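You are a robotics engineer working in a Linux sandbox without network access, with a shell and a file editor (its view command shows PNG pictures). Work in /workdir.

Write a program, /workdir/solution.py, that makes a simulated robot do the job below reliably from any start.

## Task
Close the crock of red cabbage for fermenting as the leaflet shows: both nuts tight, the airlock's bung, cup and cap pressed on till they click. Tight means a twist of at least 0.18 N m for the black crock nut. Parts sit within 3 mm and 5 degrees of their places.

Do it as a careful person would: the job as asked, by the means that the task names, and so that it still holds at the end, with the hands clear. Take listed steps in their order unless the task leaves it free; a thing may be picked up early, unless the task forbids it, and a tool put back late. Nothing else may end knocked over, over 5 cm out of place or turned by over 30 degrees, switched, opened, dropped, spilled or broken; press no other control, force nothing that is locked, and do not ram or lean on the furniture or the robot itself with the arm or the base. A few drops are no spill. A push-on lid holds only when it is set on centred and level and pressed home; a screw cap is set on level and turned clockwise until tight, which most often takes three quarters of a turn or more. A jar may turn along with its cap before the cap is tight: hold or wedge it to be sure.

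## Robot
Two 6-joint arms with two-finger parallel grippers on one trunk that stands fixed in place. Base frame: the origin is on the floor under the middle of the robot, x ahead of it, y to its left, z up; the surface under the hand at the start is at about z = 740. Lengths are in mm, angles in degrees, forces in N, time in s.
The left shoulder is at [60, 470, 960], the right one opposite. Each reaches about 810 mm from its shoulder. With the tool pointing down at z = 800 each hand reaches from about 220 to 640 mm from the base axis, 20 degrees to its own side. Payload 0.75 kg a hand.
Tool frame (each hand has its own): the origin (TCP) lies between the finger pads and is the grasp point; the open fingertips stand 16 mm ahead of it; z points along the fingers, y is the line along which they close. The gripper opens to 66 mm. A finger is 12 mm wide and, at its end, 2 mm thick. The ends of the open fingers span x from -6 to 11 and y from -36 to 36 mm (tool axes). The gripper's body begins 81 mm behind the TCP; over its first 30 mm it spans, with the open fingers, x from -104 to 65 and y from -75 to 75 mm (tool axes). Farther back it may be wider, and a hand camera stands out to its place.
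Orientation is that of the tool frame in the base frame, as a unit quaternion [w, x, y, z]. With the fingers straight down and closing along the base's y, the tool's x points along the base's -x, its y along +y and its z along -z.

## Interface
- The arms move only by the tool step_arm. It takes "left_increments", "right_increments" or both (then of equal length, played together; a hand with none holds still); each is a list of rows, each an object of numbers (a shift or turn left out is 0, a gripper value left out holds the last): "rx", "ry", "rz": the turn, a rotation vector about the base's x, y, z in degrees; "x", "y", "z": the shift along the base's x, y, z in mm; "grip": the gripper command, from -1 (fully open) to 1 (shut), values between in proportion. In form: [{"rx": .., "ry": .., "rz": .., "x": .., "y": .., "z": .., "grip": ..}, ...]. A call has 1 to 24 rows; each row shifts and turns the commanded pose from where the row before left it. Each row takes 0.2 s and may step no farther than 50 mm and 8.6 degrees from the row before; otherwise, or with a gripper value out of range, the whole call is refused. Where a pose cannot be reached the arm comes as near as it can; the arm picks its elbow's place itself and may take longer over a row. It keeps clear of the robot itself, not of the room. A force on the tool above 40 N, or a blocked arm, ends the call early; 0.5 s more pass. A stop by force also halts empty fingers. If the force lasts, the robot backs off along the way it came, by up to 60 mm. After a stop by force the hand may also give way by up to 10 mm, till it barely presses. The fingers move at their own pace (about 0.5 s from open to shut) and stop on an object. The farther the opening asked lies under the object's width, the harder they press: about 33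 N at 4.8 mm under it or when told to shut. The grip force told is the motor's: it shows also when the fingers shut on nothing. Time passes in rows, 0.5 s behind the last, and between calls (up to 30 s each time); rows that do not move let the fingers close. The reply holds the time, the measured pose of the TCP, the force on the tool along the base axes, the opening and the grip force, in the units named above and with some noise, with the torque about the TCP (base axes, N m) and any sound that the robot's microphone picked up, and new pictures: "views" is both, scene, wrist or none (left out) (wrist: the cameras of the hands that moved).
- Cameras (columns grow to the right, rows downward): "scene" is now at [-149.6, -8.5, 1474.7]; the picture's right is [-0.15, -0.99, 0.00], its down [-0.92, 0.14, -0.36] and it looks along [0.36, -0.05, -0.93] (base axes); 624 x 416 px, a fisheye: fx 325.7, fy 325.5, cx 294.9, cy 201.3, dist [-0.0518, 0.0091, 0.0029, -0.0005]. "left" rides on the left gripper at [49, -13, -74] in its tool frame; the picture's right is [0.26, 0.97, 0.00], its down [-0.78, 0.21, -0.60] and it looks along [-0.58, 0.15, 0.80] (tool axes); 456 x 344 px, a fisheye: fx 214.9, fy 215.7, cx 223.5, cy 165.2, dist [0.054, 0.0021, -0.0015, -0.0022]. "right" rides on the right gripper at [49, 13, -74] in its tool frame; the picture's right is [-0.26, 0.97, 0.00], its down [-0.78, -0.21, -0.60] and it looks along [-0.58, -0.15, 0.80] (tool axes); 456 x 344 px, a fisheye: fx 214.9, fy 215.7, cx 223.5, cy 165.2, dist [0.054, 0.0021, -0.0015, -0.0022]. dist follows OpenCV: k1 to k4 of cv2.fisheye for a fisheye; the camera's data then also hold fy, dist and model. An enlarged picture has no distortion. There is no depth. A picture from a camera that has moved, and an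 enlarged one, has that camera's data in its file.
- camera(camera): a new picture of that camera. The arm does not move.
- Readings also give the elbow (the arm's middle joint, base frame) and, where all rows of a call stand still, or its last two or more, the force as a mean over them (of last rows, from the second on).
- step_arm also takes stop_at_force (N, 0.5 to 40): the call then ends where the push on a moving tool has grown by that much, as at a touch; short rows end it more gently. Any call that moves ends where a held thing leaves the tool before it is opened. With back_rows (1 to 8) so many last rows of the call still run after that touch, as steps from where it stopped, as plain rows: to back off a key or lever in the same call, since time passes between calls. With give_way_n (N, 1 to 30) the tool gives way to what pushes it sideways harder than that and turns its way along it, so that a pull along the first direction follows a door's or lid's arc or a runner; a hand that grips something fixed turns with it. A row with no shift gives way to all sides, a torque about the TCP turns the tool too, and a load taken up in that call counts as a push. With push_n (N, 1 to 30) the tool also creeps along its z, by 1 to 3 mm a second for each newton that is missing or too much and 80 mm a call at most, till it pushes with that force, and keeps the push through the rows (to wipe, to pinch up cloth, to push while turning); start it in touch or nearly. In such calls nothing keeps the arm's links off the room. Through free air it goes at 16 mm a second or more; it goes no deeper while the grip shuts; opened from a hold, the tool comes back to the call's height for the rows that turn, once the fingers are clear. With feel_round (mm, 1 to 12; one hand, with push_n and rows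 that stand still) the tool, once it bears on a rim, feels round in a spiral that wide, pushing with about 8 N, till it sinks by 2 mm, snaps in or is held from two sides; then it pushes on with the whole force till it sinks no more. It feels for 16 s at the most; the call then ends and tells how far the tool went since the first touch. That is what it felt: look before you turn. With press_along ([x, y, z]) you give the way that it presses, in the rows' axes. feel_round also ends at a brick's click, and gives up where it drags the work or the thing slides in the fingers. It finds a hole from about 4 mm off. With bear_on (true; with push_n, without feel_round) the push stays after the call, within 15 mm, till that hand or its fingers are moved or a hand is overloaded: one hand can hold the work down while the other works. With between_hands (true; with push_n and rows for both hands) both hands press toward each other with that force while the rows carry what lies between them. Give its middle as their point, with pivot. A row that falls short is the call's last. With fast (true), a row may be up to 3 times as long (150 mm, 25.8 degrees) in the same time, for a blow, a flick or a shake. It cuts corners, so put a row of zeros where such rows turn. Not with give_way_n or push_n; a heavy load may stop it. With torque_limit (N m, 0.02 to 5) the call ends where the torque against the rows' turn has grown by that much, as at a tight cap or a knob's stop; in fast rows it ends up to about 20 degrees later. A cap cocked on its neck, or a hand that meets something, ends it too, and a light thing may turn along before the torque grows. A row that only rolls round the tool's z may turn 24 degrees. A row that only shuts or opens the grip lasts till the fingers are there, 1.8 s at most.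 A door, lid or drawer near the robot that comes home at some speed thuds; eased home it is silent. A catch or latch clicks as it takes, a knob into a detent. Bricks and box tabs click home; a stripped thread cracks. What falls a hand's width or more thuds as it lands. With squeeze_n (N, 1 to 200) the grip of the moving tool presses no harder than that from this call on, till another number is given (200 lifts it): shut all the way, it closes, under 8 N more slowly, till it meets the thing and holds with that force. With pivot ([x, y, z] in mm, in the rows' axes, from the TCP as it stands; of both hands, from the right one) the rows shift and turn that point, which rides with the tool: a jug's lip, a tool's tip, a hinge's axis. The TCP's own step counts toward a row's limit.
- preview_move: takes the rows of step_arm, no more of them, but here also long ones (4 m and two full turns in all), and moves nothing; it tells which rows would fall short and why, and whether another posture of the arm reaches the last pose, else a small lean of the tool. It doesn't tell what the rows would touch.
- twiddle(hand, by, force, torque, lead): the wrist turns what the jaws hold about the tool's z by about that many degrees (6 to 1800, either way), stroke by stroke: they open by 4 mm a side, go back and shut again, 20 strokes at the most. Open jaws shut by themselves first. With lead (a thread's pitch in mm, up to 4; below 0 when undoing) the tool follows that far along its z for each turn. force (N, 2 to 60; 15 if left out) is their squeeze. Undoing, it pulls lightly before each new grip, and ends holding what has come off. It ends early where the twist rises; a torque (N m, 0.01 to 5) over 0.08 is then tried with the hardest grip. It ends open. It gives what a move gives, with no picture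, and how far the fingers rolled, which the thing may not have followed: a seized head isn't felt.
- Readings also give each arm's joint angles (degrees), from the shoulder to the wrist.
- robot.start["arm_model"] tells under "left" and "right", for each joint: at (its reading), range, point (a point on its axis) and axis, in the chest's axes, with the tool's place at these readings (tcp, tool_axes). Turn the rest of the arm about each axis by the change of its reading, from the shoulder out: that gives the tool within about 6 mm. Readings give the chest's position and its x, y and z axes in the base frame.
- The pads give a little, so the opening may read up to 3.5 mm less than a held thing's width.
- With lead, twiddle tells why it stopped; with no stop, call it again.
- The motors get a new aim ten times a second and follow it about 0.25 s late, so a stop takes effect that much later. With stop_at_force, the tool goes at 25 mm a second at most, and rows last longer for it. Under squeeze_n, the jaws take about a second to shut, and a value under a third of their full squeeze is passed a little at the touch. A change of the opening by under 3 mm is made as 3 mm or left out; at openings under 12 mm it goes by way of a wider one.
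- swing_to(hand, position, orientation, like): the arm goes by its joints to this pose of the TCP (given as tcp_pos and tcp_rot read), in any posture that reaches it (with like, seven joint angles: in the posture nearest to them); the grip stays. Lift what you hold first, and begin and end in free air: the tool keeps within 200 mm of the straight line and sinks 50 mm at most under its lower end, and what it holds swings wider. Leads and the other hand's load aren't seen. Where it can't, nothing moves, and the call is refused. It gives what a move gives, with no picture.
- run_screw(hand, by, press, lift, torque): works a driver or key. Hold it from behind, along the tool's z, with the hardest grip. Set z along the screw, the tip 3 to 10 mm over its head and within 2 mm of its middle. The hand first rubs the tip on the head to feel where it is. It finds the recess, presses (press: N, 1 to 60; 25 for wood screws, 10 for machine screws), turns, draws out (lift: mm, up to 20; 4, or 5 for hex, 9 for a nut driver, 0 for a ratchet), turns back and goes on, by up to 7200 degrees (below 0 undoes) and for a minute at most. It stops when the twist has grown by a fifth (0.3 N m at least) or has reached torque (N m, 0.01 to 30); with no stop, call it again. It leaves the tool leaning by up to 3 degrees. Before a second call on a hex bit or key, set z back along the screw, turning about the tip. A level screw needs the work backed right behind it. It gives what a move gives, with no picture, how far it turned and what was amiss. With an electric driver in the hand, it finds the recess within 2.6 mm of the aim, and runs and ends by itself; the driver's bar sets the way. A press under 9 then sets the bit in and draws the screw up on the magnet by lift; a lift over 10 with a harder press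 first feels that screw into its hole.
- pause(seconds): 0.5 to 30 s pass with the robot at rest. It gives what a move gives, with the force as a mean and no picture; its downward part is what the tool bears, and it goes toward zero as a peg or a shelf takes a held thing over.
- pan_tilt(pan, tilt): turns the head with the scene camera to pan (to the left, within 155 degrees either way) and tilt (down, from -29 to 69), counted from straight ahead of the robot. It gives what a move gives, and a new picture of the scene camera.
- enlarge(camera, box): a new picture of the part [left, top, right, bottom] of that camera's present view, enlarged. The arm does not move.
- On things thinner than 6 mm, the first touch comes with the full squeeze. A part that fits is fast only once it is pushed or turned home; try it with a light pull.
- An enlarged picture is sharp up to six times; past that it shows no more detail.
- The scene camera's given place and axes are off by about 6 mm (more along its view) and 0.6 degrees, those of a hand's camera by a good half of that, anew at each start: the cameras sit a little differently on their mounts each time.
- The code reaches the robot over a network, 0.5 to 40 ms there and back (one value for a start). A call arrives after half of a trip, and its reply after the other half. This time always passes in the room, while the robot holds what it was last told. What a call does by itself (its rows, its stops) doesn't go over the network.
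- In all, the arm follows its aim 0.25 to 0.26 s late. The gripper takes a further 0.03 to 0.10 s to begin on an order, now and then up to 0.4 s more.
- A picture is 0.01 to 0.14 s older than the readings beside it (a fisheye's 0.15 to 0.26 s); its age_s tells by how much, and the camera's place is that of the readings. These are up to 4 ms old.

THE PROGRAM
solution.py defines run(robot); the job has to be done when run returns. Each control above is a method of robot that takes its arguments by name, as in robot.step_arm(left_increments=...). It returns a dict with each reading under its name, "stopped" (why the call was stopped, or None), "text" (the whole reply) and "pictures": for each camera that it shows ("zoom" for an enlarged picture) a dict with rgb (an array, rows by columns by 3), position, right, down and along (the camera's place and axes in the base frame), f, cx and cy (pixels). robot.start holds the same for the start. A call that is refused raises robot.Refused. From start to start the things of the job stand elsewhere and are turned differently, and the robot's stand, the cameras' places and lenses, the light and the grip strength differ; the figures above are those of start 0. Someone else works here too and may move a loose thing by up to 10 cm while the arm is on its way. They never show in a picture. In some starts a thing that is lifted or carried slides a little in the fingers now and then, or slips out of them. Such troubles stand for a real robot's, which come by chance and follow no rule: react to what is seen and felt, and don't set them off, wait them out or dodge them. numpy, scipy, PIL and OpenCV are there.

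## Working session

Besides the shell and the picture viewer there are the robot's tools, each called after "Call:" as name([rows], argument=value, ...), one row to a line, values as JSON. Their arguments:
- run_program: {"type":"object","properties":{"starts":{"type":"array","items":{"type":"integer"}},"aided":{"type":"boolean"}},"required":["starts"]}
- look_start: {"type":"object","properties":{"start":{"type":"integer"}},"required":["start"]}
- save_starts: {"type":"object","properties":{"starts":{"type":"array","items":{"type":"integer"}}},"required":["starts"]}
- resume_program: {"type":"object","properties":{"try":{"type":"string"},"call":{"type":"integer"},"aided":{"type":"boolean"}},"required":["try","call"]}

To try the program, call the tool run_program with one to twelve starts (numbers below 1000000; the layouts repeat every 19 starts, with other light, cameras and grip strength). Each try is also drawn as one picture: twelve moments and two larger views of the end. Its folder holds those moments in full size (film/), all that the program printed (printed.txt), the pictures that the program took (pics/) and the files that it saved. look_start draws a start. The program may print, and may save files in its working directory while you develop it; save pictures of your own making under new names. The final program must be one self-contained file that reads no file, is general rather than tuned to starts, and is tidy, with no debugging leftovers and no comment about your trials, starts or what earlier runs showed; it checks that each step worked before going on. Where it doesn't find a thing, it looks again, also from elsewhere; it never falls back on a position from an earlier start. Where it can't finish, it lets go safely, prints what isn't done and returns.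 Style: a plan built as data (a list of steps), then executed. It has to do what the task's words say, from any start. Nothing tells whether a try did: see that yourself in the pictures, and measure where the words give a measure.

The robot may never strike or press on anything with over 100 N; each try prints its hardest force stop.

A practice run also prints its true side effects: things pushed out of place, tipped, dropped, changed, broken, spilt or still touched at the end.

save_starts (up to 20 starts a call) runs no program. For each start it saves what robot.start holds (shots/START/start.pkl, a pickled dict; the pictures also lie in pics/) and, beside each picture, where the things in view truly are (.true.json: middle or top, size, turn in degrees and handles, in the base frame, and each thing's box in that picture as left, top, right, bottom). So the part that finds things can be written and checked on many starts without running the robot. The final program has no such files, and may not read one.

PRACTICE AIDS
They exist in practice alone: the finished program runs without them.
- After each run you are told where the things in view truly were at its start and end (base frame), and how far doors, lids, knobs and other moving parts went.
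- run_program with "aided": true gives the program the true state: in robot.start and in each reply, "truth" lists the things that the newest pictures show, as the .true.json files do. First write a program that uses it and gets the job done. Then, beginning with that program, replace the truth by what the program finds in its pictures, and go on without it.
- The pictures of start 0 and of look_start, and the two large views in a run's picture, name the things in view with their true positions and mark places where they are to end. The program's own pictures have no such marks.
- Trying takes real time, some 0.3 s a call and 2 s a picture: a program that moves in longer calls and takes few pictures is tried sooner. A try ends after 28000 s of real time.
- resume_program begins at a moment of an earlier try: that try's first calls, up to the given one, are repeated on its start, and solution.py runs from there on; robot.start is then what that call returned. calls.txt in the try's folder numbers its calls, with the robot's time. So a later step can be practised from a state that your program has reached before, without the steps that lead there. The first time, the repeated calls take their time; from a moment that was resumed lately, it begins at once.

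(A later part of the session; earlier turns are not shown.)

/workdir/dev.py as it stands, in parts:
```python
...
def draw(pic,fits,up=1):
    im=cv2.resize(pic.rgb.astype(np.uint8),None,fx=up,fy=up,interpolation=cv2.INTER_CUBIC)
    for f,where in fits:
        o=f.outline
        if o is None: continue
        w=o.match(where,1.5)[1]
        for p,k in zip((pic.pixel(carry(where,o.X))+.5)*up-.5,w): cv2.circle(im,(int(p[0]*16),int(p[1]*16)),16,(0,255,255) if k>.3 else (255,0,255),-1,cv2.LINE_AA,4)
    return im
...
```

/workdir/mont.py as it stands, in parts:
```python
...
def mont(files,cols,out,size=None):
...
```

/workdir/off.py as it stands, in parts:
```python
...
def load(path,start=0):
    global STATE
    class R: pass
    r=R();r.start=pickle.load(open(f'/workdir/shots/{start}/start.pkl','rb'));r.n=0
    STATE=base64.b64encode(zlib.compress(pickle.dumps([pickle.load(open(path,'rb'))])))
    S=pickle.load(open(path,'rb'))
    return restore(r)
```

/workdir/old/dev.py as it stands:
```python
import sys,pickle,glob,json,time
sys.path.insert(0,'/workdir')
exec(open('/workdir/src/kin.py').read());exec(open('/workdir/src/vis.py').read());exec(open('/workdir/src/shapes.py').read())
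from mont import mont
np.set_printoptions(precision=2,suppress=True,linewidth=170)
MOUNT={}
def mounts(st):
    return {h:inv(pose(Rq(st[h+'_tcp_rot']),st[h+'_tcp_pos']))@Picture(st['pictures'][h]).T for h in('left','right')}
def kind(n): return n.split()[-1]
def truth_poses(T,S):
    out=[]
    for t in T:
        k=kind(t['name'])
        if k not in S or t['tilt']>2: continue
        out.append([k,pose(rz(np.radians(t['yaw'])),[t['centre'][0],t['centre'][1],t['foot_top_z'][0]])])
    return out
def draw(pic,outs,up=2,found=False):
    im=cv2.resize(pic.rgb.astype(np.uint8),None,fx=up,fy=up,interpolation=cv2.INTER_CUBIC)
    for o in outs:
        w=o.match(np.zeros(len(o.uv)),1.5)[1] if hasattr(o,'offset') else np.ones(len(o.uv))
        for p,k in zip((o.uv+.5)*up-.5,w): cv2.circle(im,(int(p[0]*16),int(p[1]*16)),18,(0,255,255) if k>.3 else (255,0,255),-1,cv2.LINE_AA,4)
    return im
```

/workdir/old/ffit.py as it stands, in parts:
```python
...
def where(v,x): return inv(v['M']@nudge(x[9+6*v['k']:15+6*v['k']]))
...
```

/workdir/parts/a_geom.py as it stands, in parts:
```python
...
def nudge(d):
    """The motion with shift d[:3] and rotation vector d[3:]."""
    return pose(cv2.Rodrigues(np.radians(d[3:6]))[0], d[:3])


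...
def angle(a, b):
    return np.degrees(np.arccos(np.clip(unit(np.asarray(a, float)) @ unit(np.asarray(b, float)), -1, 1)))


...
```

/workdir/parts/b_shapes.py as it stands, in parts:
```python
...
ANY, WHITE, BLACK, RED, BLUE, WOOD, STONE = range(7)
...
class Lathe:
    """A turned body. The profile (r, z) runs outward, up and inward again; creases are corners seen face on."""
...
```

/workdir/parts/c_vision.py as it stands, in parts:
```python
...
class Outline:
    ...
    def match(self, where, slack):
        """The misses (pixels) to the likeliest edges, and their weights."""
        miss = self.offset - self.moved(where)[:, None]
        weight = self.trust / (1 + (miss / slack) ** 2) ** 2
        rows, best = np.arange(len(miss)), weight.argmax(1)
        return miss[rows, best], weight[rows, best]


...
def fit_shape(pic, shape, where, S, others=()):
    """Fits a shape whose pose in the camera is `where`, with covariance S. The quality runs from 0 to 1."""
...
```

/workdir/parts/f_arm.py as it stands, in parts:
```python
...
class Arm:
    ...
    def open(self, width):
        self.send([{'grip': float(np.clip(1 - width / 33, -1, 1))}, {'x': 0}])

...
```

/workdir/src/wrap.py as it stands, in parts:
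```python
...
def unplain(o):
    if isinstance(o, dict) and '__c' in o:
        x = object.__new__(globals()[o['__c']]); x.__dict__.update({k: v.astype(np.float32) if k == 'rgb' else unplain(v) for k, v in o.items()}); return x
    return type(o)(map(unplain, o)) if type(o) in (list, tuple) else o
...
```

```bash
cd /workdir; cat off.py lg.py moved.py mont.py t3.py py sub.py; ls runs | tail -30; ls shots | head -50; df -h /workdir | tail -1
```

```text
"""offline: job = load('runs/../state.pkl')"""
from dev import *
import base64,zlib
VERBOSE=0;CALL0=0;STATE=None
exec(open('/workdir/src/wrap.py').read())
def load(path,start=0):
    global STATE
    class R: pass
    r=R();r.start=pickle.load(open(f'/workdir/shots/{start}/start.pkl','rb'));r.n=0
    STATE=base64.b64encode(zlib.compress(pickle.dumps([pickle.load(open(path,'rb'))])))
    S=pickle.load(open(path,'rb'))
    return restore(r)
import pickle,sys,numpy as np
np.set_printoptions(precision=1,suppress=True,linewidth=220,sign=' ')
d,side,a,b=sys.argv[1],sys.argv[2],int(sys.argv[3]),int(sys.argv[4])
L=pickle.load(open(f'runs/{d}/log.pkl','rb'))
for n,name,k,r in L:
    if a<=n<=b and side+'_tcp_pos' in r and name not in('enlarge',):
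        rows=k.get(side+'_increments') or []
        inc=np.sum([[x.get(c,0) for c in('x','y','z','rx','ry','rz')] for x in rows] or [[0]*6],0)
        q=np.delete(r[side+'_joint angles'],2)
        print(n,name[:4],len(rows),'inc',inc,'p',np.array(r[side+'_tcp_pos']),'q',q,'F',np.array(r[side+'_force']),'w',r[side+'_gripper_width'],*([np.round(r[side+'_ft_torque'],2).tolist()] if len(sys.argv)>5 else []))
"""moved.py RUN name : when a thing's true place changed"""
import pickle,sys
last=None
for n,name,k,r in pickle.load(open(f'runs/{sys.argv[1]}/log.pkl','rb')):
    for t in r.get('truth') or []:
        if t['name'].endswith(sys.argv[2]):
            v=(t['centre'],t['yaw'],t['tilt'])
            if v!=last: print(pn if last else '',n,v)
            last=v;pn=n
import sys
from PIL import Image, ImageDraw
def mont(files,cols,out,size=None):
    ims=[Image.open(f).convert('RGB') if isinstance(f,str) else Image.fromarray(f) for f in files]
    if size: ims=[im.resize((size,int(size*im.height/im.width)),Image.LANCZOS) for im in ims]
    w=max(i.width for i in ims);h=max(i.height for i in ims)
    W=Image.new('RGB',(w*cols,h*((len(ims)+cols-1)//cols)))
    for k,im in enumerate(ims):
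        W.paste(im,(w*(k%cols),h*(k//cols)))
        if isinstance(files[k],str): ImageDraw.Draw(W).text((w*(k%cols)+3,h*(k//cols)+3),files[k].split('/')[-1][:-4],fill=(255,0,255))
    W.save(out)
if __name__=='__main__':
    mont(sys.argv[4:],int(sys.argv[2]),sys.argv[1],int(sys.argv[3]) or None)
from dev import *
class Fake: pass
SEATS=[('press',0,55,70),('weight',0,72,55),('gasket',0,103,25),('lid',0,109,40),('left nut',1,119,25),('right nut',-1,119,25),('bung',0,124,30),('cup',0,132,30),('float',0,163,45),('cap',0,186,25)]
def world(s):
    R=Fake();R.start=pickle.load(open(f'shots/{s}/start.pkl','rb'));W=Sight(R)
    TT=truth_things(W,json.load(open(glob.glob(f'shots/{s}/pics/*scene.true.json')[0]))['things'])
    for k,t in TT.items():
        th=W.things[k];th.known=True
        if k=='leaflet': th.put(shift(*t['centre'][:2],740)@turn('z',t['yaw']),[1]*6)
        elif t['tilt']>20: th.put(shift(*t['centre'])@turn('z',t['yaw'])@turn('y',t['tilt'])@shift(*-th.middle),[1]*6)
        else: th.put(shift(*t['centre'][:2],t['foot_top_z'][0])@turn('z',t['yaw']),[1]*6)
    W.table=np.float32([[280,-400],[800,-400],[800,400],[280,400]])
    return W,TT
if __name__=='__main__':
  for s in map(int,sys.argv[1:]):
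    W,TT=world(s);out=[];t0=time.time()
    C=W.things['crock'].T
    if C[1,0]<0: C=C@turn('z',180)
    for k,side,z,lift in SEATS:
        th=W.things[k];goal=C@shift(side*STUD,0,z)
        if not th.known: out.append(k+' ?');continue
        o=k[:3]+' '
        for _ in range(3):
            try: w=Chooser(W,th,goal,lift).best()
            except Trouble: o+='NONE';break
            o+=f"{w.side[0]}{w.cost:.1f}/{np.degrees(np.arcsin(-w.grasp[2,0])):.0f}"
            if w.goal is goal: break
            th.put(w.goal,[1]*6);o+='>'
        out.append(o)
        th.put(goal,[1]*6)
    print(s,round(time.time()-t0),' '.join(out),TT['cup']['tilt'],TT['cup']['yaw'],TT['cup']['centre'])
#!/bin/bash
PYTHONPATH=$PYTHONPATH:/workdir exec python3 "$@"
def sub(f,*pairs):
    f='/workdir/parts/'+f+'.py' if '/' not in f else f
    s=open(f).read()
    for a,b in pairs:
        assert s.count(a)==1,(f,s.count(a),a); s=s.replace(a,b)
    open(f,'w').write(s)
def cut(f,start,end,new):
    f='/workdir/parts/'+f+'.py' if '/' not in f else f
    s=open(f).read();assert s.count(start)==1,(s.count(start),start);i=s.index(start);j=s.index(end,i+1) if end else len(s)
    open(f,'w').write(s[:i]+new+s[j:])
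016_start3
017_start3
017_start7
018_start3
018_start7
019_start3
019_start7
020_start3
021_start3
022_start3
023_start3
024_start3
025_start3
026_start3
027_start3
028_start3
029_start3
030_start3
031_start3
032_start3
033_start3
034_start3
035_start0
035_start1
035_start11
035_start4
035_start6
035_start7
035_start8
035_start9
0
1
10
11
12
13
14
15
16
17
18
2
3
4
5
6
7
8
9
/dev/vda        252G  4.0G   78G   5% /
```

```bash
cd /workdir; cat dev.py | head -60; ls runs/035_start7 | head -100 | tr '\n' ' '; ls runs/*/f*_cup.npz | wc -l;  ls runs/*/f*_cap.npz | wc -l; ls runs/*/f*_floa.npz | wc -l; cat shots/7/pics/*scene.true.json | python3 -c "
import json,sys
for t in json.load(sys.stdin)['things']: print(t)"
```

```text
import sys,pickle,glob,json,time
sys.path.insert(0,'/workdir')
exec(''.join(open(f).read() for f in sorted(glob.glob('/workdir/parts/*.py'))))
from mont import mont
np.set_printoptions(precision=2,suppress=True,linewidth=170)
def draw(pic,fits,up=1):
    im=cv2.resize(pic.rgb.astype(np.uint8),None,fx=up,fy=up,interpolation=cv2.INTER_CUBIC)
    for f,where in fits:
        o=f.outline
        if o is None: continue
        w=o.match(where,1.5)[1]
        for p,k in zip((pic.pixel(carry(where,o.X))+.5)*up-.5,w): cv2.circle(im,(int(p[0]*16),int(p[1]*16)),16,(0,255,255) if k>.3 else (255,0,255),-1,cv2.LINE_AA,4)
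    return im
def truth_things(W,truth):
    nuts=['left nut','right nut'];out={}
    for t in sorted(truth,key=lambda t:-t['centre'][1]):
        k=t['name'].split()[-1]
        if k=='nut': k=nuts.pop(0)
        if k in W.things: out[k]=t
    return out
calls.txt fail_0180_weig.npz fail_0181_weig.npz fail_0186_weig.npz fail_0187_weig.npz fail_0194_weig.npz fail_0195_weig.npz fail_0214_weig.npz fail_0215_weig.npz fail_0220_weig.npz fail_0222_weig.npz fail_0226_weig.npz fail_0311_lid.npz fail_0321_lid.npz fail_0328_lid.npz fail_0337_lid.npz fail_0350_lid.npz fail_0358_lid.npz fail_0370_lid.npz fail_0393_lid.npz fail_0397_lid.npz fail_0401_lid.npz fail_0410_lid.npz fail_0429_lid.npz fail_0430_lid.npz fail_0435_lid.npz fail_0439_lid.npz fail_0450_lid.npz fail_0451_croc.npz fail_0475_lid.npz fail_0476_croc.npz fail_0493_lid.npz fail_0496_lid.npz fail_0498_croc.npz fail_0503_lid.npz fail_0505_croc.npz fail_0536_lid.npz fail_0538_lid.npz fail_0614_croc.npz fail_1429_cup.npz fail_1447_cup.npz fail_1466_cup.npz fail_1485_cup.npz fail_1504_cup.npz fail_1523_cup.npz fail_1543_cup.npz film film.png fit_0034_cap.npz fit_0034_cup.npz fit_0034_floa.npz fit_0037_cup.npz fit_0037_floa.npz fit_0041_cap.npz fit_0041_cup.npz fit_0041_floa.npz fit_0054_cap.npz fit_0054_cup.npz fit_0054_floa.npz fit_0057_cup.npz fit_0057_floa.npz fit_0061_cap.npz fit_0061_cup.npz fit_0061_floa.npz fit_0064_cap.npz fit_0064_cup.npz fit_0064_floa.npz fit_1426_cup.npz fit_1444_cup.npz fit_1462_cup.npz fit_1482_cup.npz fit_1501_cup.npz fit_1520_cup.npz fit_1539_cup.npz log.pkl pics printed.txt solution.py state_0067_carry_out.pkl state_0145_carry_out.pkl state_0229_carry_out.pkl state_0287_carry_out.pkl state_0542_carry_out.pkl state_0821_carry_out.pkl state_1174_carry_out.pkl state_1199_carry_out.pkl state_1278_carry_out.pkl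 state_1309_carry_out.pkl state_1414_carry_out.pkl state_1553_end.pkl v0034_left.jpg v0037_left.jpg v0041_left.jpg v0044_left.jpg v0054_right.jpg v0057_right.jpg v0061_right.jpg v0064_right.jpg v0068_scene.jpg v0076_left.jpg 95
31
65
{'name': 'red cabbage crock', 'centre': [525.0, 20.0, 806.0], 'size': [212.0, 156.0, 133.0], 'yaw': -90.0, 'tilt': 0, 'foot_top_z': [740.0, 873.0], 'box': [359, 274, 435, 337]}
{'name': 'cabbage press', 'centre': [376.0, 275.0, 761.0], 'size': [116.0, 116.0, 42.0], 'yaw': -85.0, 'tilt': 0, 'foot_top_z': [740.0, 782.0], 'box': [274, 312, 314, 344]}
{'name': 'crock weight', 'centre': [380.0, 93.0, 752.0], 'size': [54.0, 54.0, 24.0], 'yaw': -82.0, 'tilt': 0, 'foot_top_z': [740.0, 764.0], 'box': [344, 334, 366, 355]}
{'name': 'crock gasket', 'centre': [547.0, 261.0, 744.0], 'size': [154.0, 154.0, 9.0], 'yaw': 90.0, 'tilt': 0, 'foot_top_z': [740.0, 749.0], 'box': [298, 272, 346, 310]}
{'name': 'crock lid', 'centre': [542.0, -216.0, 754.0], 'size': [220.0, 156.0, 28.0], 'yaw': 1.0, 'tilt': 0, 'foot_top_z': [740.0, 768.0], 'box': [432, 298, 488, 365]}
{'name': 'airlock float', 'centre': [408.0, -61.0, 759.0], 'size': [22.0, 22.0, 38.0], 'yaw': 178.0, 'tilt': 0, 'foot_top_z': [740.0, 778.0], 'box': [403, 343, 415, 357]}
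{'name': 'black crock nut', 'centre': [293.0, 174.0, 749.0], 'size': [30.0, 30.0, 18.0], 'yaw': -82.0, 'tilt': 0, 'foot_top_z': [740.0, 758.0], 'box': [309, 355, 321, 366]}
{'name': 'black crock nut', 'centre': [403.0, 159.0, 749.0], 'size': [30.0, 30.0, 18.0], 'yaw': 155.0, 'tilt': 0, 'foot_top_z': [740.0, 758.0], 'box': [330, 326, 341, 337]}
{'name': 'airlock bung', 'centre': [374.0, 12.0, 752.0], 'size': [34.0, 34.0, 24.0], 'yaw': 138.0, 'tilt': 0, 'foot_top_z': [740.0, 764.0], 'box': [374, 347, 388, 360]}
{'name': 'airlock cup', 'centre': [383.0, -134.0, 776.0], 'size': [44.0, 44.0, 62.0], 'yaw': -90.0, 'tilt': 0, 'foot_top_z': [745.0, 807.0], 'box': [423, 348, 444, 369]}
{'name': 'airlock cap', 'centre': [342.0, -241.0, 750.0], 'size': [46.0, 46.0, 21.0], 'yaw': -128.0, 'tilt': 0, 'foot_top_z': [740.0, 761.0], 'box': [451, 373, 473, 395]}
{'name': 'airlock holder', 'centre': [383.0, -134.0, 750.0], 'size': [48.0, 48.0, 21.0], 'yaw': -90.0, 'tilt': 0, 'foot_top_z': [740.0, 761.0], 'box': [419, 352, 442, 378]}
{'name': 'fermenting crock leaflet', 'centre': [746.0, 16.0, 943.0], 'size': [420.0, 193.0, 265.0], 'yaw': -92.0, 'tilt': 0, 'foot_top_z': [810.0, 1075.0], 'box': [345, 167, 489, 301]}
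```

```bash
cd /workdir; grep -v "stops so far" runs/035_start7/printed.txt | cut -c1-200 | awk '/carry_out bung/{f=1} f' | head -120
```

```text
>> 1309 carry_out bung
>> 1309 survey 
   v1314 scene lea:0.84(5.2,0.0) cro:0.72(2.6,0.1) cap:0.86(1.5,0.0) bun:0.53(2.6,0.0) flo:0.73(1.6,0.1) cup:0.77(0.1,0.0)
   vs truth: crock [-4, 1, 0] t0/0; press [-4, 1, 0] t0/0; weight [-6, 2, 0] t0/0; gasket [-4, 1, 1] t0/0; lid [-4, 1, 0] t0/0; float [-3, 1, 0] t0/0; nut [-4, 1, 0] t0/0; nut [-3, 0, 1] t0/0; bung [-
>> 1317 pick left bung
   v1322 left bun:0.86(0.8,0.4)
   v1326 left bun:0.89(0.7,0.2)
   v1333 left bun:0.85(1.9,0.2)
gripped bung 25.5 32.6
   vs truth: bung [-4, 2, -2] t0/1 @[374.0, 10.0, 795.0] [782.0, 807.0]
>> 1341 check left bung
offset [-3.11  1.53 49.52  0.38  0.65 -0.07] [np.True_, np.True_, np.True_, np.True_]
   v1342 scene cro:0.68(1.9,0.1) lid:0.78(0.3,0.1)
   v1343 left cro:0.58(1.1,0.4)
   v1344 left lid:0.74(0.4,0.2)
   vs truth: lid [-4, 1, 0] t0/0 @[525.0, 20.0, 863.0] [849.0, 877.0]; bung [-3, 3, 4] t1/4 @[521.0, 20.0, 921.0] [908.0, 935.0]
>> 1345 check left bung
offset [-0.04  2.01 31.42  0.5   0.07 -0.59] [np.True_, np.True_, np.True_, np.True_]
   v1346 scene cro:0.67(2.5,0.0) lid:0.80(0.5,0.1)
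   v1347 left cro:0.59(0.3,0.1)
   v1348 left lid:0.79(0.2,0.1)
   vs truth: lid [-4, 1, 0] t0/0 @[525.0, 20.0, 863.0] [849.0, 877.0]; bung [-3, 2, 4] t1/3 @[524.0, 21.0, 903.0] [890.0, 916.0]
>> 1354 check left bung
offset [ 0.5  -0.17 15.14  2.01  1.49  0.09] [np.True_, np.True_, np.True_, np.True_]
   v1355 scene bun:0.67(3.5,1.4) cro:0.67(1.3,0.1) lid:0.77(1.1,0.1)
   v1356 left bun:0.76(2.7,1.3)
   v1357 left cro:0.56(0.6,0.1)
   v1358 left lid:0.77(0.2,0.1)
   vs truth: lid [-4, 1, 0] t0/0 @[525.0, 20.0, 863.0] [849.0, 877.0]; bung [-3, 1, 0] t3/3 @[525.0, 20.0, 891.0] [878.0, 904.0]
>> 1360 check left bung
offset [-0.27  1.92 49.36  0.14  0.41 -0.05] [np.True_, np.True_, np.True_, np.True_]
   v1361 scene bun:0.76(1.3,0.1) cro:0.68(1.7,0.1) lid:0.78(0.4,0.0)
   v1362 left bun:0.80(0.4,0.1)
   v1363 left cro:0.62(0.6,0.3)
   v1364 left lid:0.78(0.3,0.1)
   vs truth: lid [-4, 1, 0] t0/0 @[525.0, 20.0, 863.0] [849.0, 877.0]; bung [-3, 1, -1] t1/1 @[524.0, 22.0, 926.0] [913.0, 938.0]
>> 1365 check left bung
offset [ 2.4  -0.05 39.02 -0.17 -0.36 -0.27] [np.True_, np.True_, np.True_, np.True_]
   v1366 scene bun:0.73(0.3,0.0) cro:0.68(2.0,0.1) lid:0.78(0.2,0.1)
   v1367 left bun:0.80(0.3,0.0)
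   v1368 left cro:0.69(0.6,0.1)
   v1369 left lid:0.77(0.2,0.1)
   vs truth: lid [-4, 1, 0] t0/0 @[525.0, 20.0, 863.0] [849.0, 877.0]; bung [-4, 1, 0] t0/0 @[527.0, 20.0, 915.0] [903.0, 927.0]
>> 1377 check left bung
offset [-0.52 -1.11 19.59 -0.02  0.09 -0.21] [np.True_, np.True_, np.True_, np.True_]
   v1378 scene bun:0.78(0.6,0.1) cro:0.67(1.2,0.1) lid:0.79(1.0,0.1)
   v1379 left bun:0.74(0.1,0.2)
   v1380 left cro:0.66(0.5,0.1)
   v1381 left lid:0.74(0.2,0.1)
   vs truth: lid [-4, 1, 0] t0/0 @[525.0, 20.0, 863.0] [849.0, 877.0]; bung [-3, 1, 1] t0/1 @[524.0, 19.0, 895.0] [883.0, 908.0]
>> 1395 check left bung
offset [ 0.33 -0.33  5.98 -0.74 -0.64  0.06] [np.True_, np.True_, np.True_, np.True_]
   v1396 scene bun:0.00 cro:0.67(1.9,0.0) lid:0.80(0.9,0.1)
   v1397 left bun:0.83(0.3,0.0)
   v1398 left cro:0.56(0.6,0.1)
   v1399 left lid:0.60(0.4,0.2)
   vs truth: lid [-4, 1, 0] t0/0 @[525.0, 20.0, 863.0] [849.0, 877.0]; bung [-4, 1, 0] t1/0 @[525.0, 20.0, 882.0] [870.0, 894.0]
  press 1400 [ 0.33 -0.59  6.12 -0.69 -0.86  0.16] [8.1, -7.3, 8.5] 31.8
  press 1401 [ 0.33 -0.49  6.12 -0.69 -0.86  0.17] [8.9, -9.0, 9.1] 31.8
  press 1402 [-0.05 -0.22  6.13 -0.73 -0.76 -0.03] [0.5, -0.3, 7.2] 31.8
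  press 1403 [-0.15 -0.12  6.13 -0.73 -0.76 -0.03] [8.4, -7.9, 10.3] 31.8
  press 1404 [-0.5   0.42  5.78 -0.3  -0.61 -0.31] [-1.6, 2.0, 10.1] 32.0
  press 1405 [-0.42  0.49  5.58 -0.38 -0.69 -0.2 ] [-0.1, -1.5, 14.6] 31.8
  press 1406 [-0.39  0.72  5.38 -0.3  -0.61 -0.31] [1.1, -2.6, 16.5] 32.0
  press 1407 [-1.04  1.28  4.46 -0.21 -0.37 -0.19] [2.3, -4.4, 20.5] 31.8
   [1408 step_arm] heard: snap
  press 1408 [-1.    1.21  2.25 -0.14 -0.28 -0.3 ] [0.7, -2.8, 19.3] 31.8
   v1412 left bun:0.90(1.0,4.1)
laid bung [   0.34    0.34   18.16   -5.28   -0.59 -120.17] [np.True_, np.True_]
   v1414 left bun:0.93(1.0,0.4)
>> 1414 carry_out cup
>> 1414 survey 
   v1418 scene lea:0.84(5.1,0.0) cro:0.73(2.3,0.1) cap:0.86(1.5,0.0) flo:0.73(1.5,0.1) cup:0.79(0.1,0.0)
   vs truth: crock [-3, 1, 0] t0/0; press [-3, 1, 0] t0/0; weight [-5, 2, 0] t0/0; gasket [-4, 1, 1] t0/0; lid [-4, 1, 0] t0/0; float [-3, 1, 0] t0/0; nut [-4, 1, 0] t0/0; nut [-3, 0, 1] t0/0; bung [-
>> 1421 pick left cup
   v1426 left cup:0.48(3.4,1.8)
   v1429 left cup:0.40
   vs truth: cup [-1, 0, -2] t6/0 @[383.0, -134.0, 776.0] [745.0, 807.0]
Trouble: the cup is not where it was
>> 1429 recover 
>> 1432 survey 
   v1436 scene lea:0.84(5.0,0.0) cro:0.73(2.3,0.0) cap:0.86(1.4,0.0) flo:0.73(1.5,0.1) cup:0.78(0.4,0.0)
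   vs truth: crock [-3, 1, 0] t0/0; press [-3, 1, 0] t0/0; weight [-5, 2, 0] t0/0; gasket [-4, 1, 1] t0/0; lid [-4, 1, 0] t0/0; float [-3, 1, 0] t0/0; nut [-4, 1, 0] t0/0; nut [-3, 0, 1] t0/0; bung [-
>> 1439 pick left cup
   v1444 left cup:0.49(2.1,1.4)
   v1447 left cup:0.37
   vs truth: cup [-1, 0, -2] t5/0 @[383.0, -134.0, 776.0] [745.0, 807.0]
Trouble: the cup is not where it was
>> 1447 recover 
>> 1450 survey 
   v1454 scene lea:0.84(4.9,0.0) cro:0.73(2.3,0.0) cap:0.86(1.4,0.0) flo:0.74(1.5,0.1) cup:0.77(0.5,0.0)
   vs truth: crock [-3, 1, 0] t0/0; press [-3, 1, 0] t0/0; weight [-5, 2, 0] t0/0; gasket [-4, 1, 1] t0/0; lid [-4, 1, 0] t0/0; float [-3, 1, 0] t0/0; nut [-4, 1, 0] t0/0; nut [-3, 0, 0] t0/0; bung [-
>> 1457 pick left cup
   v1462 left cup:0.51(1.5,1.0)
   v1466 left cup:0.35
   vs truth: cup [-1, 0, -2] t5/0 @[383.0, -134.0, 776.0] [745.0, 807.0]
Trouble: the cup is not where it was
>> 1466 recover 
>> 1469 survey 
   v1473 scene lea:0.84(4.8,0.0) cro:0.73(2.3,0.0) cap:0.86(1.5,0.0) flo:0.74(1.5,0.1) cup:0.77(0.5,0.0)
   vs truth: crock [-3, 1, 0] t0/0; press [-3, 1, 0] t0/0; weight [-5, 2, 0] t0/0; gasket [-4, 1, 1] t0/0; lid [-4, 1, 0] t0/0; float [-3, 1, 0] t0/0; nut [-4, 1, 0] t0/0; nut [-3, 0, 0] t0/0; bung [-
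>> 1476 pick left cup
   v1482 left cup:0.49(0.9,0.8)
   v1485 left cup:0.32
   vs truth: cup [-1, 0, -2] t5/0 @[383.0, -134.0, 776.0] [745.0, 807.0]
Trouble: the cup is not where it was
>> 1485 recover 
>> 1489 survey 
   v1493 scene lea:0.84(4.6,0.0) cro:0.73(2.2,0.0) cap:0.86(1.4,0.0) flo:0.74(1.5,0.1) cup:0.76(0.6,0.0)
   vs truth: crock [-4, 1, 0] t0/0; press [-3, 1, 0] t0/0; weight [-5, 2, 0] t0/0; gasket [-4, 1, 1] t0/0; lid [-4, 1, 0] t0/0; float [-3, 1, 0] t0/0; nut [-4, 1, 0] t0/0; nut [-3, 0, 0] t0/0; bung [-
>> 1496 pick left cup
   v1501 left cup:0.51(1.0,0.7)
   v1504 left cup:0.39
   vs truth: cup [-1, 0, -2] t5/0 @[383.0, -134.0, 776.0] [745.0, 807.0]
Trouble: the cup is not where it was
>> 1504 recover 
>> 1507 survey 
   v1511 scene lea:0.84(4.5,0.0) cro:0.73(2.2,0.0) cap:0.86(1.4,0.0) flo:0.73(1.5,0.1) cup:0.76(0.6,0.0)
   vs truth: crock [-4, 1, 0] t0/0; press [-4, 1, 0] t0/0; weight [-5, 2, 0] t0/0; gasket [-4, 1, 1] t0/0; lid [-4, 1, 0] t0/0; float [-3, 1, 0] t0/0; nut [-4, 1, 0] t0/0; nut [-3, 0, 0] t0/0; bung [-
>> 1514 pick left cup
```

```bash
cd /workdir; for s in 7 0 11 1; do echo start $s; python3 moved.py 035_start$s bung | tail -7; done; python3 lg.py 035_start7 left 1398 1414; echo; python3 moved.py 034_start3 bung | tail
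```

```text
start 7
1392 1393 ([525.0, 20.0, 882.0], 112.0, 0)
1401 1402 ([524.0, 20.0, 882.0], 112.0, 0)
1402 1403 ([524.0, 21.0, 882.0], 112.0, 1)
1403 1404 ([524.0, 21.0, 881.0], 112.0, 2)
1405 1406 ([524.0, 21.0, 881.0], 112.0, 3)
1406 1407 ([524.0, 21.0, 881.0], 112.0, 5)
1407 1408 ([524.0, 21.0, 878.0], 112.0, 5)
start 0
1558 1559 ([520.0, 10.0, 887.0], 105.0, 0)
1559 1560 ([520.0, 10.0, 886.0], 105.0, 0)
1560 1561 ([520.0, 10.0, 885.0], 105.0, 0)
1571 1572 ([520.0, 10.0, 884.0], 105.0, 1)
1572 1573 ([519.0, 10.0, 882.0], 105.0, 1)
1574 1575 ([519.0, 10.0, 881.0], 105.0, 3)
1575 1576 ([519.0, 10.0, 878.0], 105.0, 5)
start 11
1208 1209 ([530.0, -26.0, 881.0], -133.0, 6)
1209 1210 ([530.0, -27.0, 881.0], -133.0, 6)
1210 1211 ([530.0, -27.0, 880.0], -133.0, 7)
1211 1212 ([530.0, -27.0, 879.0], -134.0, 8)
1212 1213 ([530.0, -26.0, 878.0], -134.0, 6)
1215 1216 ([530.0, -26.0, 878.0], -134.0, 5)
1217 1218 ([531.0, -26.0, 878.0], -134.0, 5)
start 1
1194 1195 ([528.0, 38.0, 883.0], 19.0, 0)
1195 1196 ([527.0, 38.0, 883.0], 19.0, 0)
1197 1198 ([527.0, 38.0, 882.0], 19.0, 0)
1198 1199 ([527.0, 38.0, 882.0], 19.0, 1)
1200 1201 ([527.0, 38.0, 881.0], 19.0, 1)
1201 1202 ([527.0, 39.0, 881.0], 19.0, 1)
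1202 1203 ([527.0, 39.0, 877.0], 19.0, 0)
1400 step 1 inc [-1.2  1.4 -7.3  0.7  0.6 -0.1] p [ 520.5   22.7  905.5] q [ 42.7  41.   63.6   6.9  42.2 -16.1] F [ 8.1 -7.3  8.5] w 31.8
1401 step 1 inc [-1.3  1.5 -7.3  0.7  0.7 -0.1] p [ 520.5   22.8  905.5] q [ 42.7  40.9  63.7   6.9  42.2 -16.1] F [ 8.9 -9.   9.1] w 31.8
1402 step 1 inc [-1.3  1.5 -7.3  0.7  0.7 -0.1] p [ 520.2   23.1  905.5] q [ 42.7  40.9  63.7   7.1  42.2 -16.4] F [ 0.5 -0.3  7.2] w 31.8
1403 step 1 inc [-1.3  1.5 -7.2  0.7  0.6 -0. ] p [ 520.1   23.2  905.5] q [ 42.7  40.9  63.7   7.   42.3 -16.3] F [ 8.4 -7.9 10.3] w 31.8
1404 step 1 inc [-1.3  1.6 -7.1  0.7  0.6 -0. ] p [ 519.9   23.5  905.2] q [ 42.7  41.   63.4   7.   42.8 -16.6] F [-1.6  2.  10.1] w 32.0
1405 step 1 inc [-1.3  1.5 -6.9  0.6  0.6  0. ] p [ 519.9   23.6  905. ] q [ 42.7  41.1  63.4   7.   42.8 -16.6] F [-0.1 -1.5 14.6] w 31.8
1406 step 1 inc [-1.4  1.5 -6.9  0.6  0.6  0. ] p [ 520.    23.8  904.8] q [ 42.6  41.1  63.4   7.1  42.8 -16.6] F [ 1.1 -2.6 16.5] w 32.0
1407 step 1 inc [-1.4  1.5 -6.8  0.6  0.6  0. ] p [ 519.5   24.3  903.9] q [ 42.6  41.1  63.5   7.2  42.9 -16.6] F [ 2.3 -4.4 20.5] w 31.8
1408 step 1 inc [-1.3  1.4 -6.7  0.6  0.5 -0. ] p [ 519.6   24.2  901.7] q [ 42.6  41.3  63.5   7.2  42.9 -16.7] F [ 0.7 -2.8 19.3] w 31.8
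1409 step 3 inc [ 10.5 -11.9  59.8  -5.7  -5.4  -0.1] p [ 519.6   23.8  901.8] q [ 42.6  41.3  63.5   7.2  42.8 -16.7] F [ 4.9 -4.1  2.9] w 31.8
1410 step 2 inc [ 0  0  0  0  0  0] p [ 520.    23.5  902.2] q [ 42.6  41.3  63.5   7.3  42.5 -16.8] F [ 5.9 -4.9  1.8] w 61.8
1411 step 6 inc [ 1.  -0.6 39.2 -1.1 -1.2  0.2] p [ 519.    23.7  919.7] q [ 42.6  40.   62.4   7.2  44.8 -16.6] F [-0.5  1.5 -5.2] w 61.8
1413 step 8 inc [-2.1  1.6 39.9 -0.1 -0.1 -0. ] p [ 518.9   23.6  958.8] q [ 42.6  38.5  57.6   6.5  51.2 -15.6] F [-0.8  1.2 -5.1] w 61.8

1200 1201 ([471.0, 67.0, 887.0], -50.0, 1)
1201 1202 ([472.0, 67.0, 887.0], -49.0, 1)
1202 1203 ([472.0, 67.0, 884.0], -49.0, 0)
1204 1205 ([472.0, 67.0, 883.0], -49.0, 0)
1216 1217 ([472.0, 67.0, 883.0], -49.0, 1)
1217 1218 ([472.0, 67.0, 882.0], -49.0, 0)
1218 1219 ([472.0, 67.0, 881.0], -49.0, 1)
1221 1222 ([472.0, 67.0, 880.0], -49.0, 1)
1222 1223 ([472.0, 67.0, 877.0], -50.0, 0)
1304 1305 ([472.0, 67.0, 877.0], -49.0, 0)
```

```bash
cd /workdir/runs/035_start7; python3 ../../mont.py ../../tmp/m.png 2 600 v1412_left.jpg v1414_left.jpg v1426_left.jpg v1429_left.jpg
```

```text
(no output)
```

View /workdir/tmp/m.png

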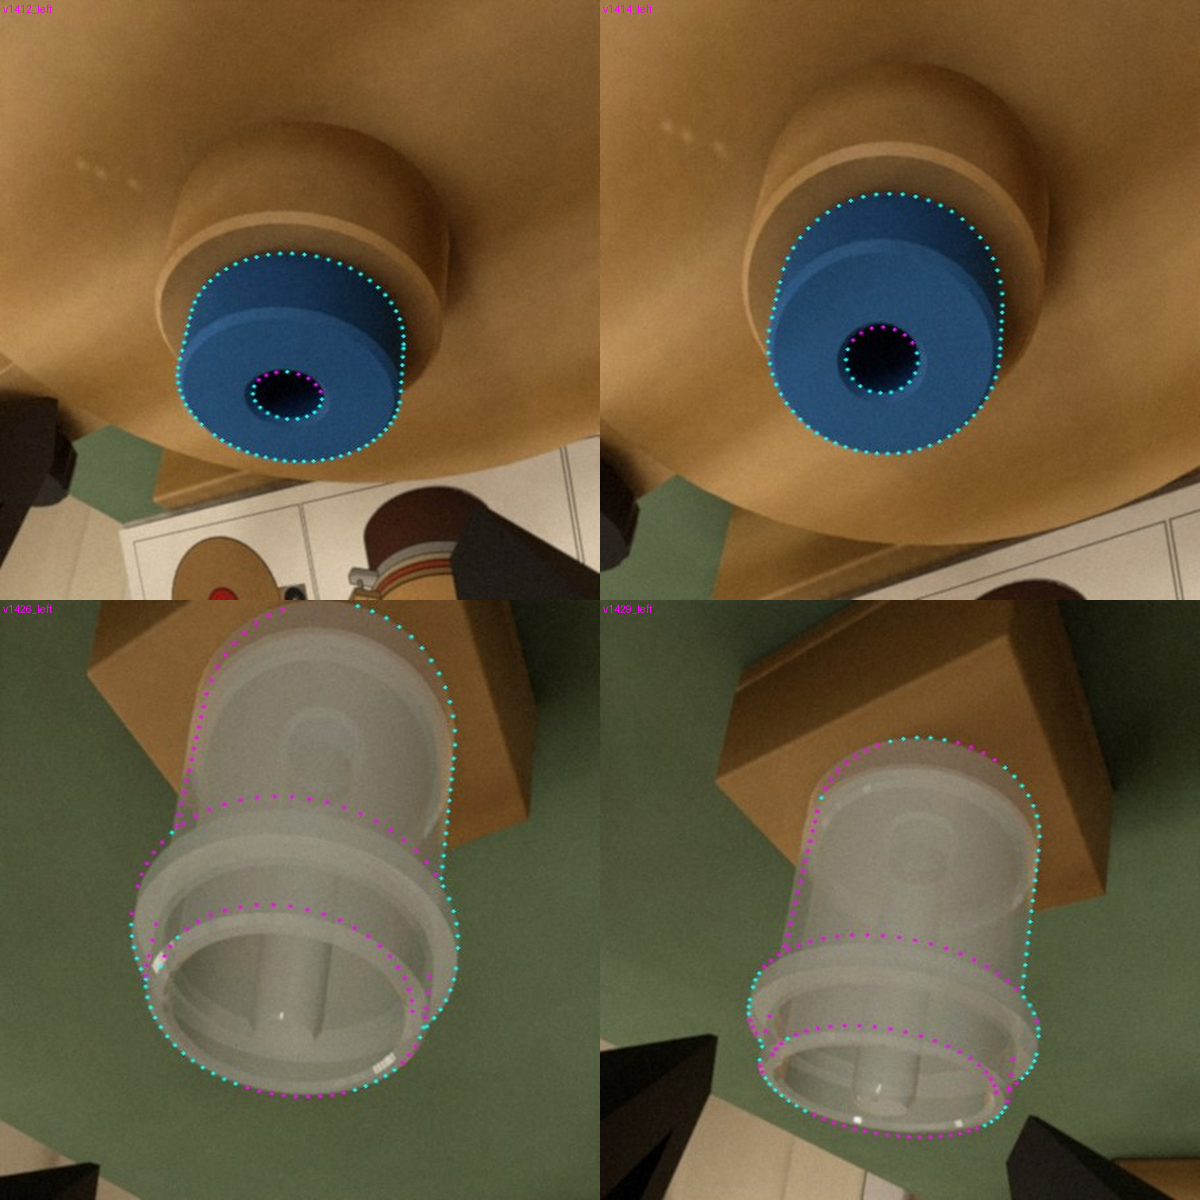

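```bash
cd /workdir; cat > tmp/c1.py <<'E'
exec(open('off.py').read())
fs=sorted(glob.glob('runs/03[3-5]*/f*_cup.npz'))
ims=[];names=[]
for f in fs:
    x=unplain(pickle.loads(np.load(f)['x'].tobytes()))
    pic=x[0]; where=x[1] if 'fit_' in f else x[2]
    d=norm(where[:3,3]); eye=inv(where)[:3,3]
    print(f[5:],pic.size,'d %.0f'%d,'px/mm %.1f'%(pic.f/d),'elev %.0f'%(90-angle(eye-[0,0,35],(0,0,1))))
E
./py tmp/c1.py | awk '{ if ($(NF-2)>3) print }'
```

```text
033_start3/fail_1316_cup.npz [456 456] d 113 px/mm 3.2 elev 48
033_start3/fail_1323_cup.npz [456 456] d 113 px/mm 3.2 elev 48
033_start3/fail_1332_cup.npz [456 456] d 113 px/mm 3.2 elev 48
033_start3/fail_1358_cup.npz [456 456] d 113 px/mm 3.2 elev 48
034_start3/fail_1255_cup.npz [456 456] d 122 px/mm 3.4 elev 53
034_start3/fail_1262_cup.npz [456 456] d 122 px/mm 3.4 elev 53
034_start3/fail_1271_cup.npz [456 456] d 122 px/mm 3.4 elev 53
034_start3/fail_1423_cup.npz [456 456] d 145 px/mm 3.5 elev 43
035_start1/fail_1217_cup.npz [456 456] d 157 px/mm 5.1 elev -14
035_start1/fail_1227_cup.npz [456 456] d 151 px/mm 5.1 elev -15
035_start1/fail_1237_cup.npz [456 456] d 155 px/mm 5.1 elev -14
035_start1/fail_1247_cup.npz [456 456] d 154 px/mm 5.1 elev -14
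035_start1/fail_1257_cup.npz [456 456] d 151 px/mm 5.1 elev -14
035_start1/fail_1267_cup.npz [456 456] d 151 px/mm 5.1 elev -15
035_start1/fail_1277_cup.npz [456 456] d 153 px/mm 5.1 elev -15
035_start11/fail_1236_cup.npz [456 456] d 136 px/mm 3.7 elev 35
035_start11/fail_1254_cup.npz [456 456] d 136 px/mm 3.7 elev 35
035_start11/fail_1272_cup.npz [456 456] d 137 px/mm 3.6 elev 36
035_start11/fail_1290_cup.npz [456 456] d 137 px/mm 3.6 elev 36
035_start11/fail_1308_cup.npz [456 456] d 136 px/mm 3.6 elev 36
035_start11/fail_1326_cup.npz [456 456] d 136 px/mm 3.6 elev 36
035_start11/fail_1344_cup.npz [456 456] d 137 px/mm 3.6 elev 36
035_start11/fit_1233_cup.npz [456 456] d 164 px/mm 3.4 elev 44
035_start11/fit_1251_cup.npz [456 456] d 165 px/mm 3.6 elev 47
035_start11/fit_1269_cup.npz [456 456] d 163 px/mm 3.6 elev 46
035_start11/fit_1287_cup.npz [456 456] d 163 px/mm 3.5 elev 45
035_start11/fit_1305_cup.npz [456 456] d 162 px/mm 3.5 elev 46
035_start11/fit_1323_cup.npz [456 456] d 162 px/mm 3.6 elev 46
035_start11/fit_1341_cup.npz [456 456] d 163 px/mm 3.5 elev 45
035_start7/fail_1429_cup.npz [456 456] d 136 px/mm 3.5 elev 39
035_start7/fail_1447_cup.npz [456 456] d 135 px/mm 3.6 elev 37
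035_start7/fail_1466_cup.npz [456 456] d 135 px/mm 3.7 elev 36
035_start7/fail_1485_cup.npz [456 456] d 132 px/mm 3.7 elev 34
035_start7/fail_1504_cup.npz [456 456] d 135 px/mm 3.6 elev 37
035_start7/fail_1523_cup.npz [456 456] d 135 px/mm 3.6 elev 37
035_start7/fail_1543_cup.npz [456 456] d 133 px/mm 3.7 elev 34
035_start7/fit_1426_cup.npz [456 456] d 158 px/mm 3.6 elev 49
035_start7/fit_1444_cup.npz [456 456] d 157 px/mm 3.6 elev 48
035_start7/fit_1462_cup.npz [456 456] d 158 px/mm 3.6 elev 48
035_start7/fit_1482_cup.npz [456 456] d 155 px/mm 3.6 elev 46
035_start7/fit_1501_cup.npz [456 456] d 158 px/mm 3.6 elev 48
035_start7/fit_1520_cup.npz [456 456] d 157 px/mm 3.6 elev 48
035_start7/fit_1539_cup.npz [456 456] d 159 px/mm 3.6 elev 48
```

```bash
cd /workdir; cat > tmp/c1.py <<'E'
exec(open('off.py').read())
ims=[]
for f in ['035_start1/fail_1217_cup','035_start11/fail_1236_cup','034_start3/fail_1255_cup','034_start3/fail_1423_cup']:
    x=unplain(pickle.loads(np.load('runs/'+f+'.npz')['x'].tobytes()))
    im=x[0].rgb; im=np.clip((im-40)*1.9,0,255).astype(np.uint8)
    ims.append(cv2.resize(im,None,fx=1.5,fy=1.5,interpolation=cv2.INTER_CUBIC))
mont(ims,2,'tmp/m.png')
E
./py tmp/c1.py; ls runs/035_start0/pics | head -5; ls runs/035_start0/pics | wc -l;  ls runs/035_start0/pics | tail -5
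```

```text
000_left.json
000_left.png
000_right.json
000_right.png
000_scene.json
732
977_zoom.png
988_zoom.json
988_zoom.png
998_zoom.json
998_zoom.png
```

View /workdir/tmp/m.png

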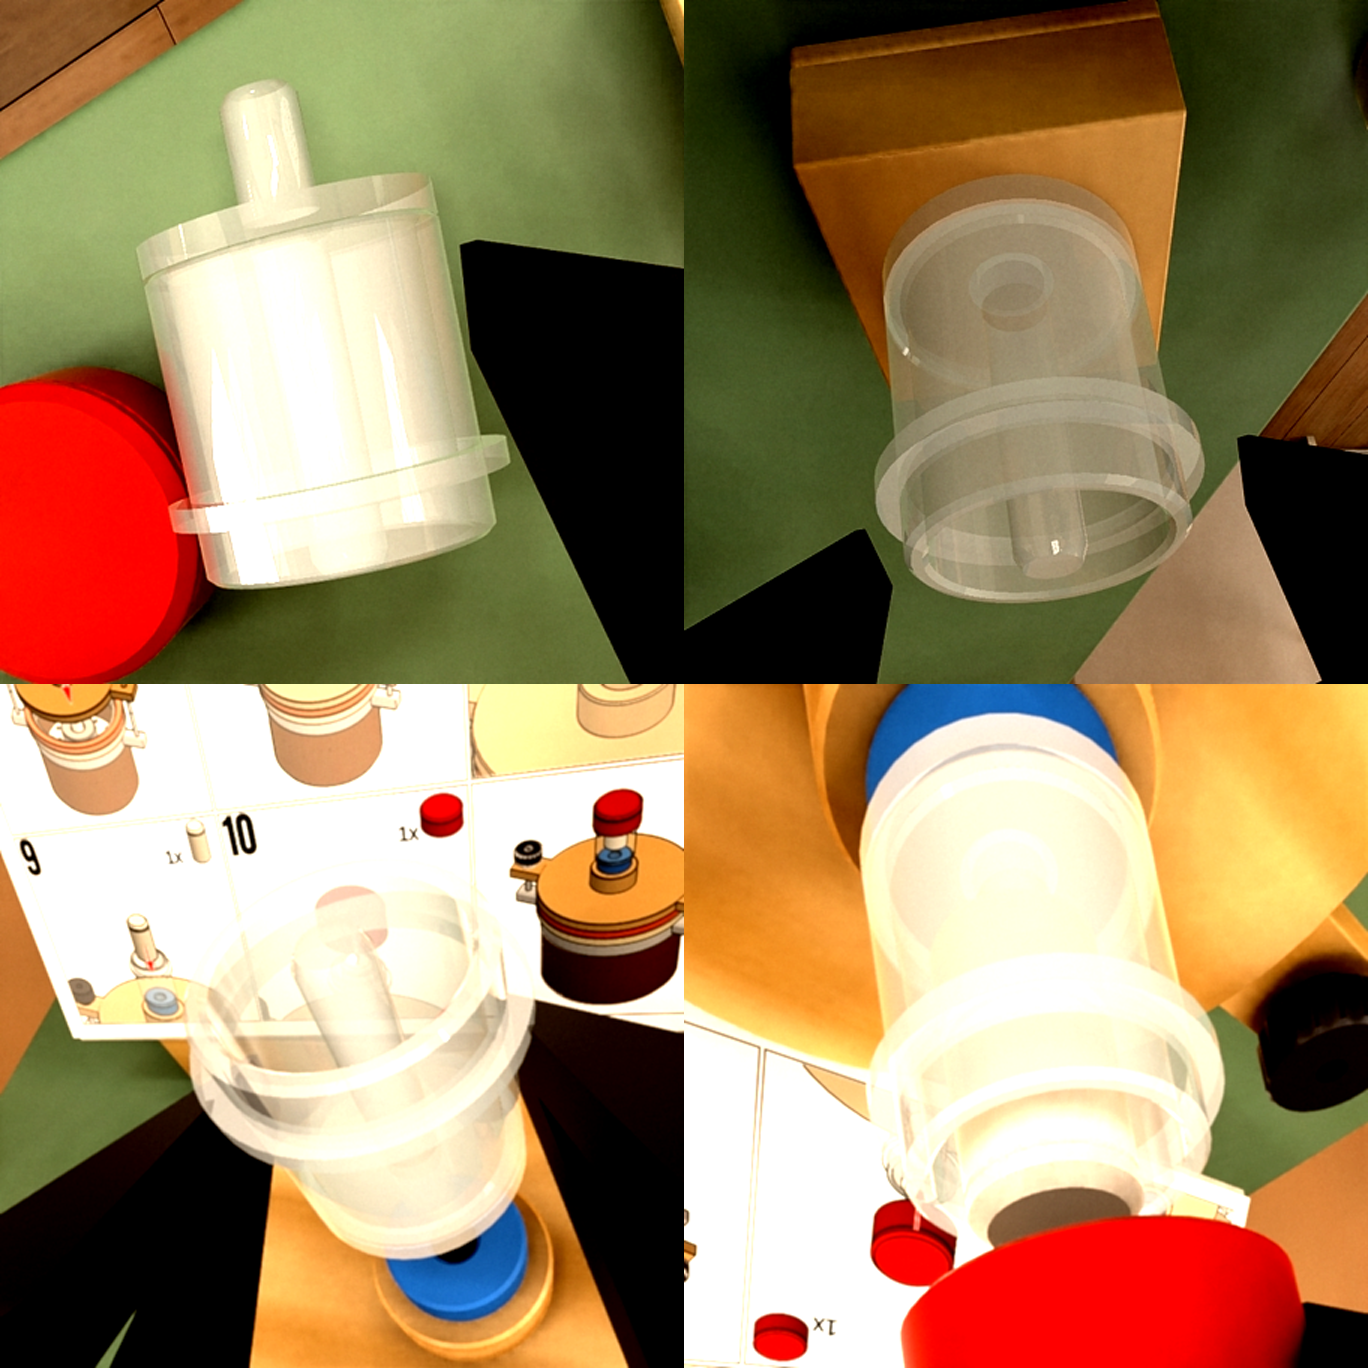

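```bash
cd /workdir; cat > tmp/c2.py <<'E'
exec(open('off.py').read())
F=['035_start1/fail_1217_cup','035_start1/fail_1257_cup','035_start11/fail_1236_cup','035_start11/fit_1233_cup','035_start7/fail_1429_cup','035_start7/fit_1426_cup','035_start7/fail_1543_cup']
D=[]
for f in F:
    x=unplain(pickle.loads(np.load('runs/'+f+'.npz')['x'].tobytes()))
    D.append([x[0],x[1],x[2]] if 'fit_' in f else [x[0],x[2],x[5]])
def shape(p):
    rs,z0,rb,f0,f1,rf,rt,ri,zt=p
    return [Lathe([(0,0),(rs-2,0),(rs,2),(rs,z0),(rb,z0),(rb,f0),(rf,f0),(rf,f1),(rt,f1),(rt,zt),(ri,zt),(ri,20),(0,20)],WHITE)]
p=np.array([5,16,19,49.5,52.5,22,19,17,62.])
for d in D:
    best=None
    for k in range(25):
        w=d[1]@nudge(np.random.default_rng(k).normal(size=6)*[2,2,2,6,6,0])
        f=fit_shape(d[0],shape(p),w,np.diag([3,3,3,6,6,.1])**2,d[2])
        if best is None or f.quality>best[0]: best=(f.quality,w@nudge(f.nudge))
    d[1]=best[1];print('%.2f'%best[0],end=' ')
print()
S=np.diag([.6,.6,.6,1,1,.1])**2
def score(p,keep=False):
    t=[]
    for d in D:
        f=fit_shape(d[0],shape(p),d[1],S,d[2]);w=d[1]@nudge(f.nudge)
        t.append(f.outline.match(w,1.2)[1].mean())
        if keep: d[1]=w
    return np.mean(t)
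for rnd in range(3):
    for i in (0,1,2,3,4,6,7):
        vals=p[i]+np.array([-1,-.6,-.3,-.15,0,.15,.3,.6,1])
        sc=[score(np.r_[p[:i],v,p[i+1:]]) for v in vals]
        p[i]=vals[np.argmax(sc)];score(p,True)
    print(p,score(p))
mont([draw(d[0],[(f,d[1]@nudge(f.nudge))]) for d in D[:6] for f in [fit_shape(d[0],shape(p),d[1],S,d[2])]],3,'tmp/m.png')
pickle.dump([d[1] for d in D],open('tmp/cupposes.pkl','wb'))
E
time ./py tmp/c2.py
```

```text
0.42 0.51 0.40 0.46 0.44 0.44 0.56 
[ 4.85 16.3  19.6  49.8  52.2  22.   18.85 17.3  62.  ] 0.4911798268504196
[ 5.   16.6  19.6  49.8  52.2  22.   18.85 17.15 62.  ] 0.5144539595441849
[ 5.   16.6  19.6  49.8  52.2  22.   18.85 17.15 62.  ] 0.5143856613238317
real	1m7.761s
user	1m5.984s
sys	0m2.315s
```

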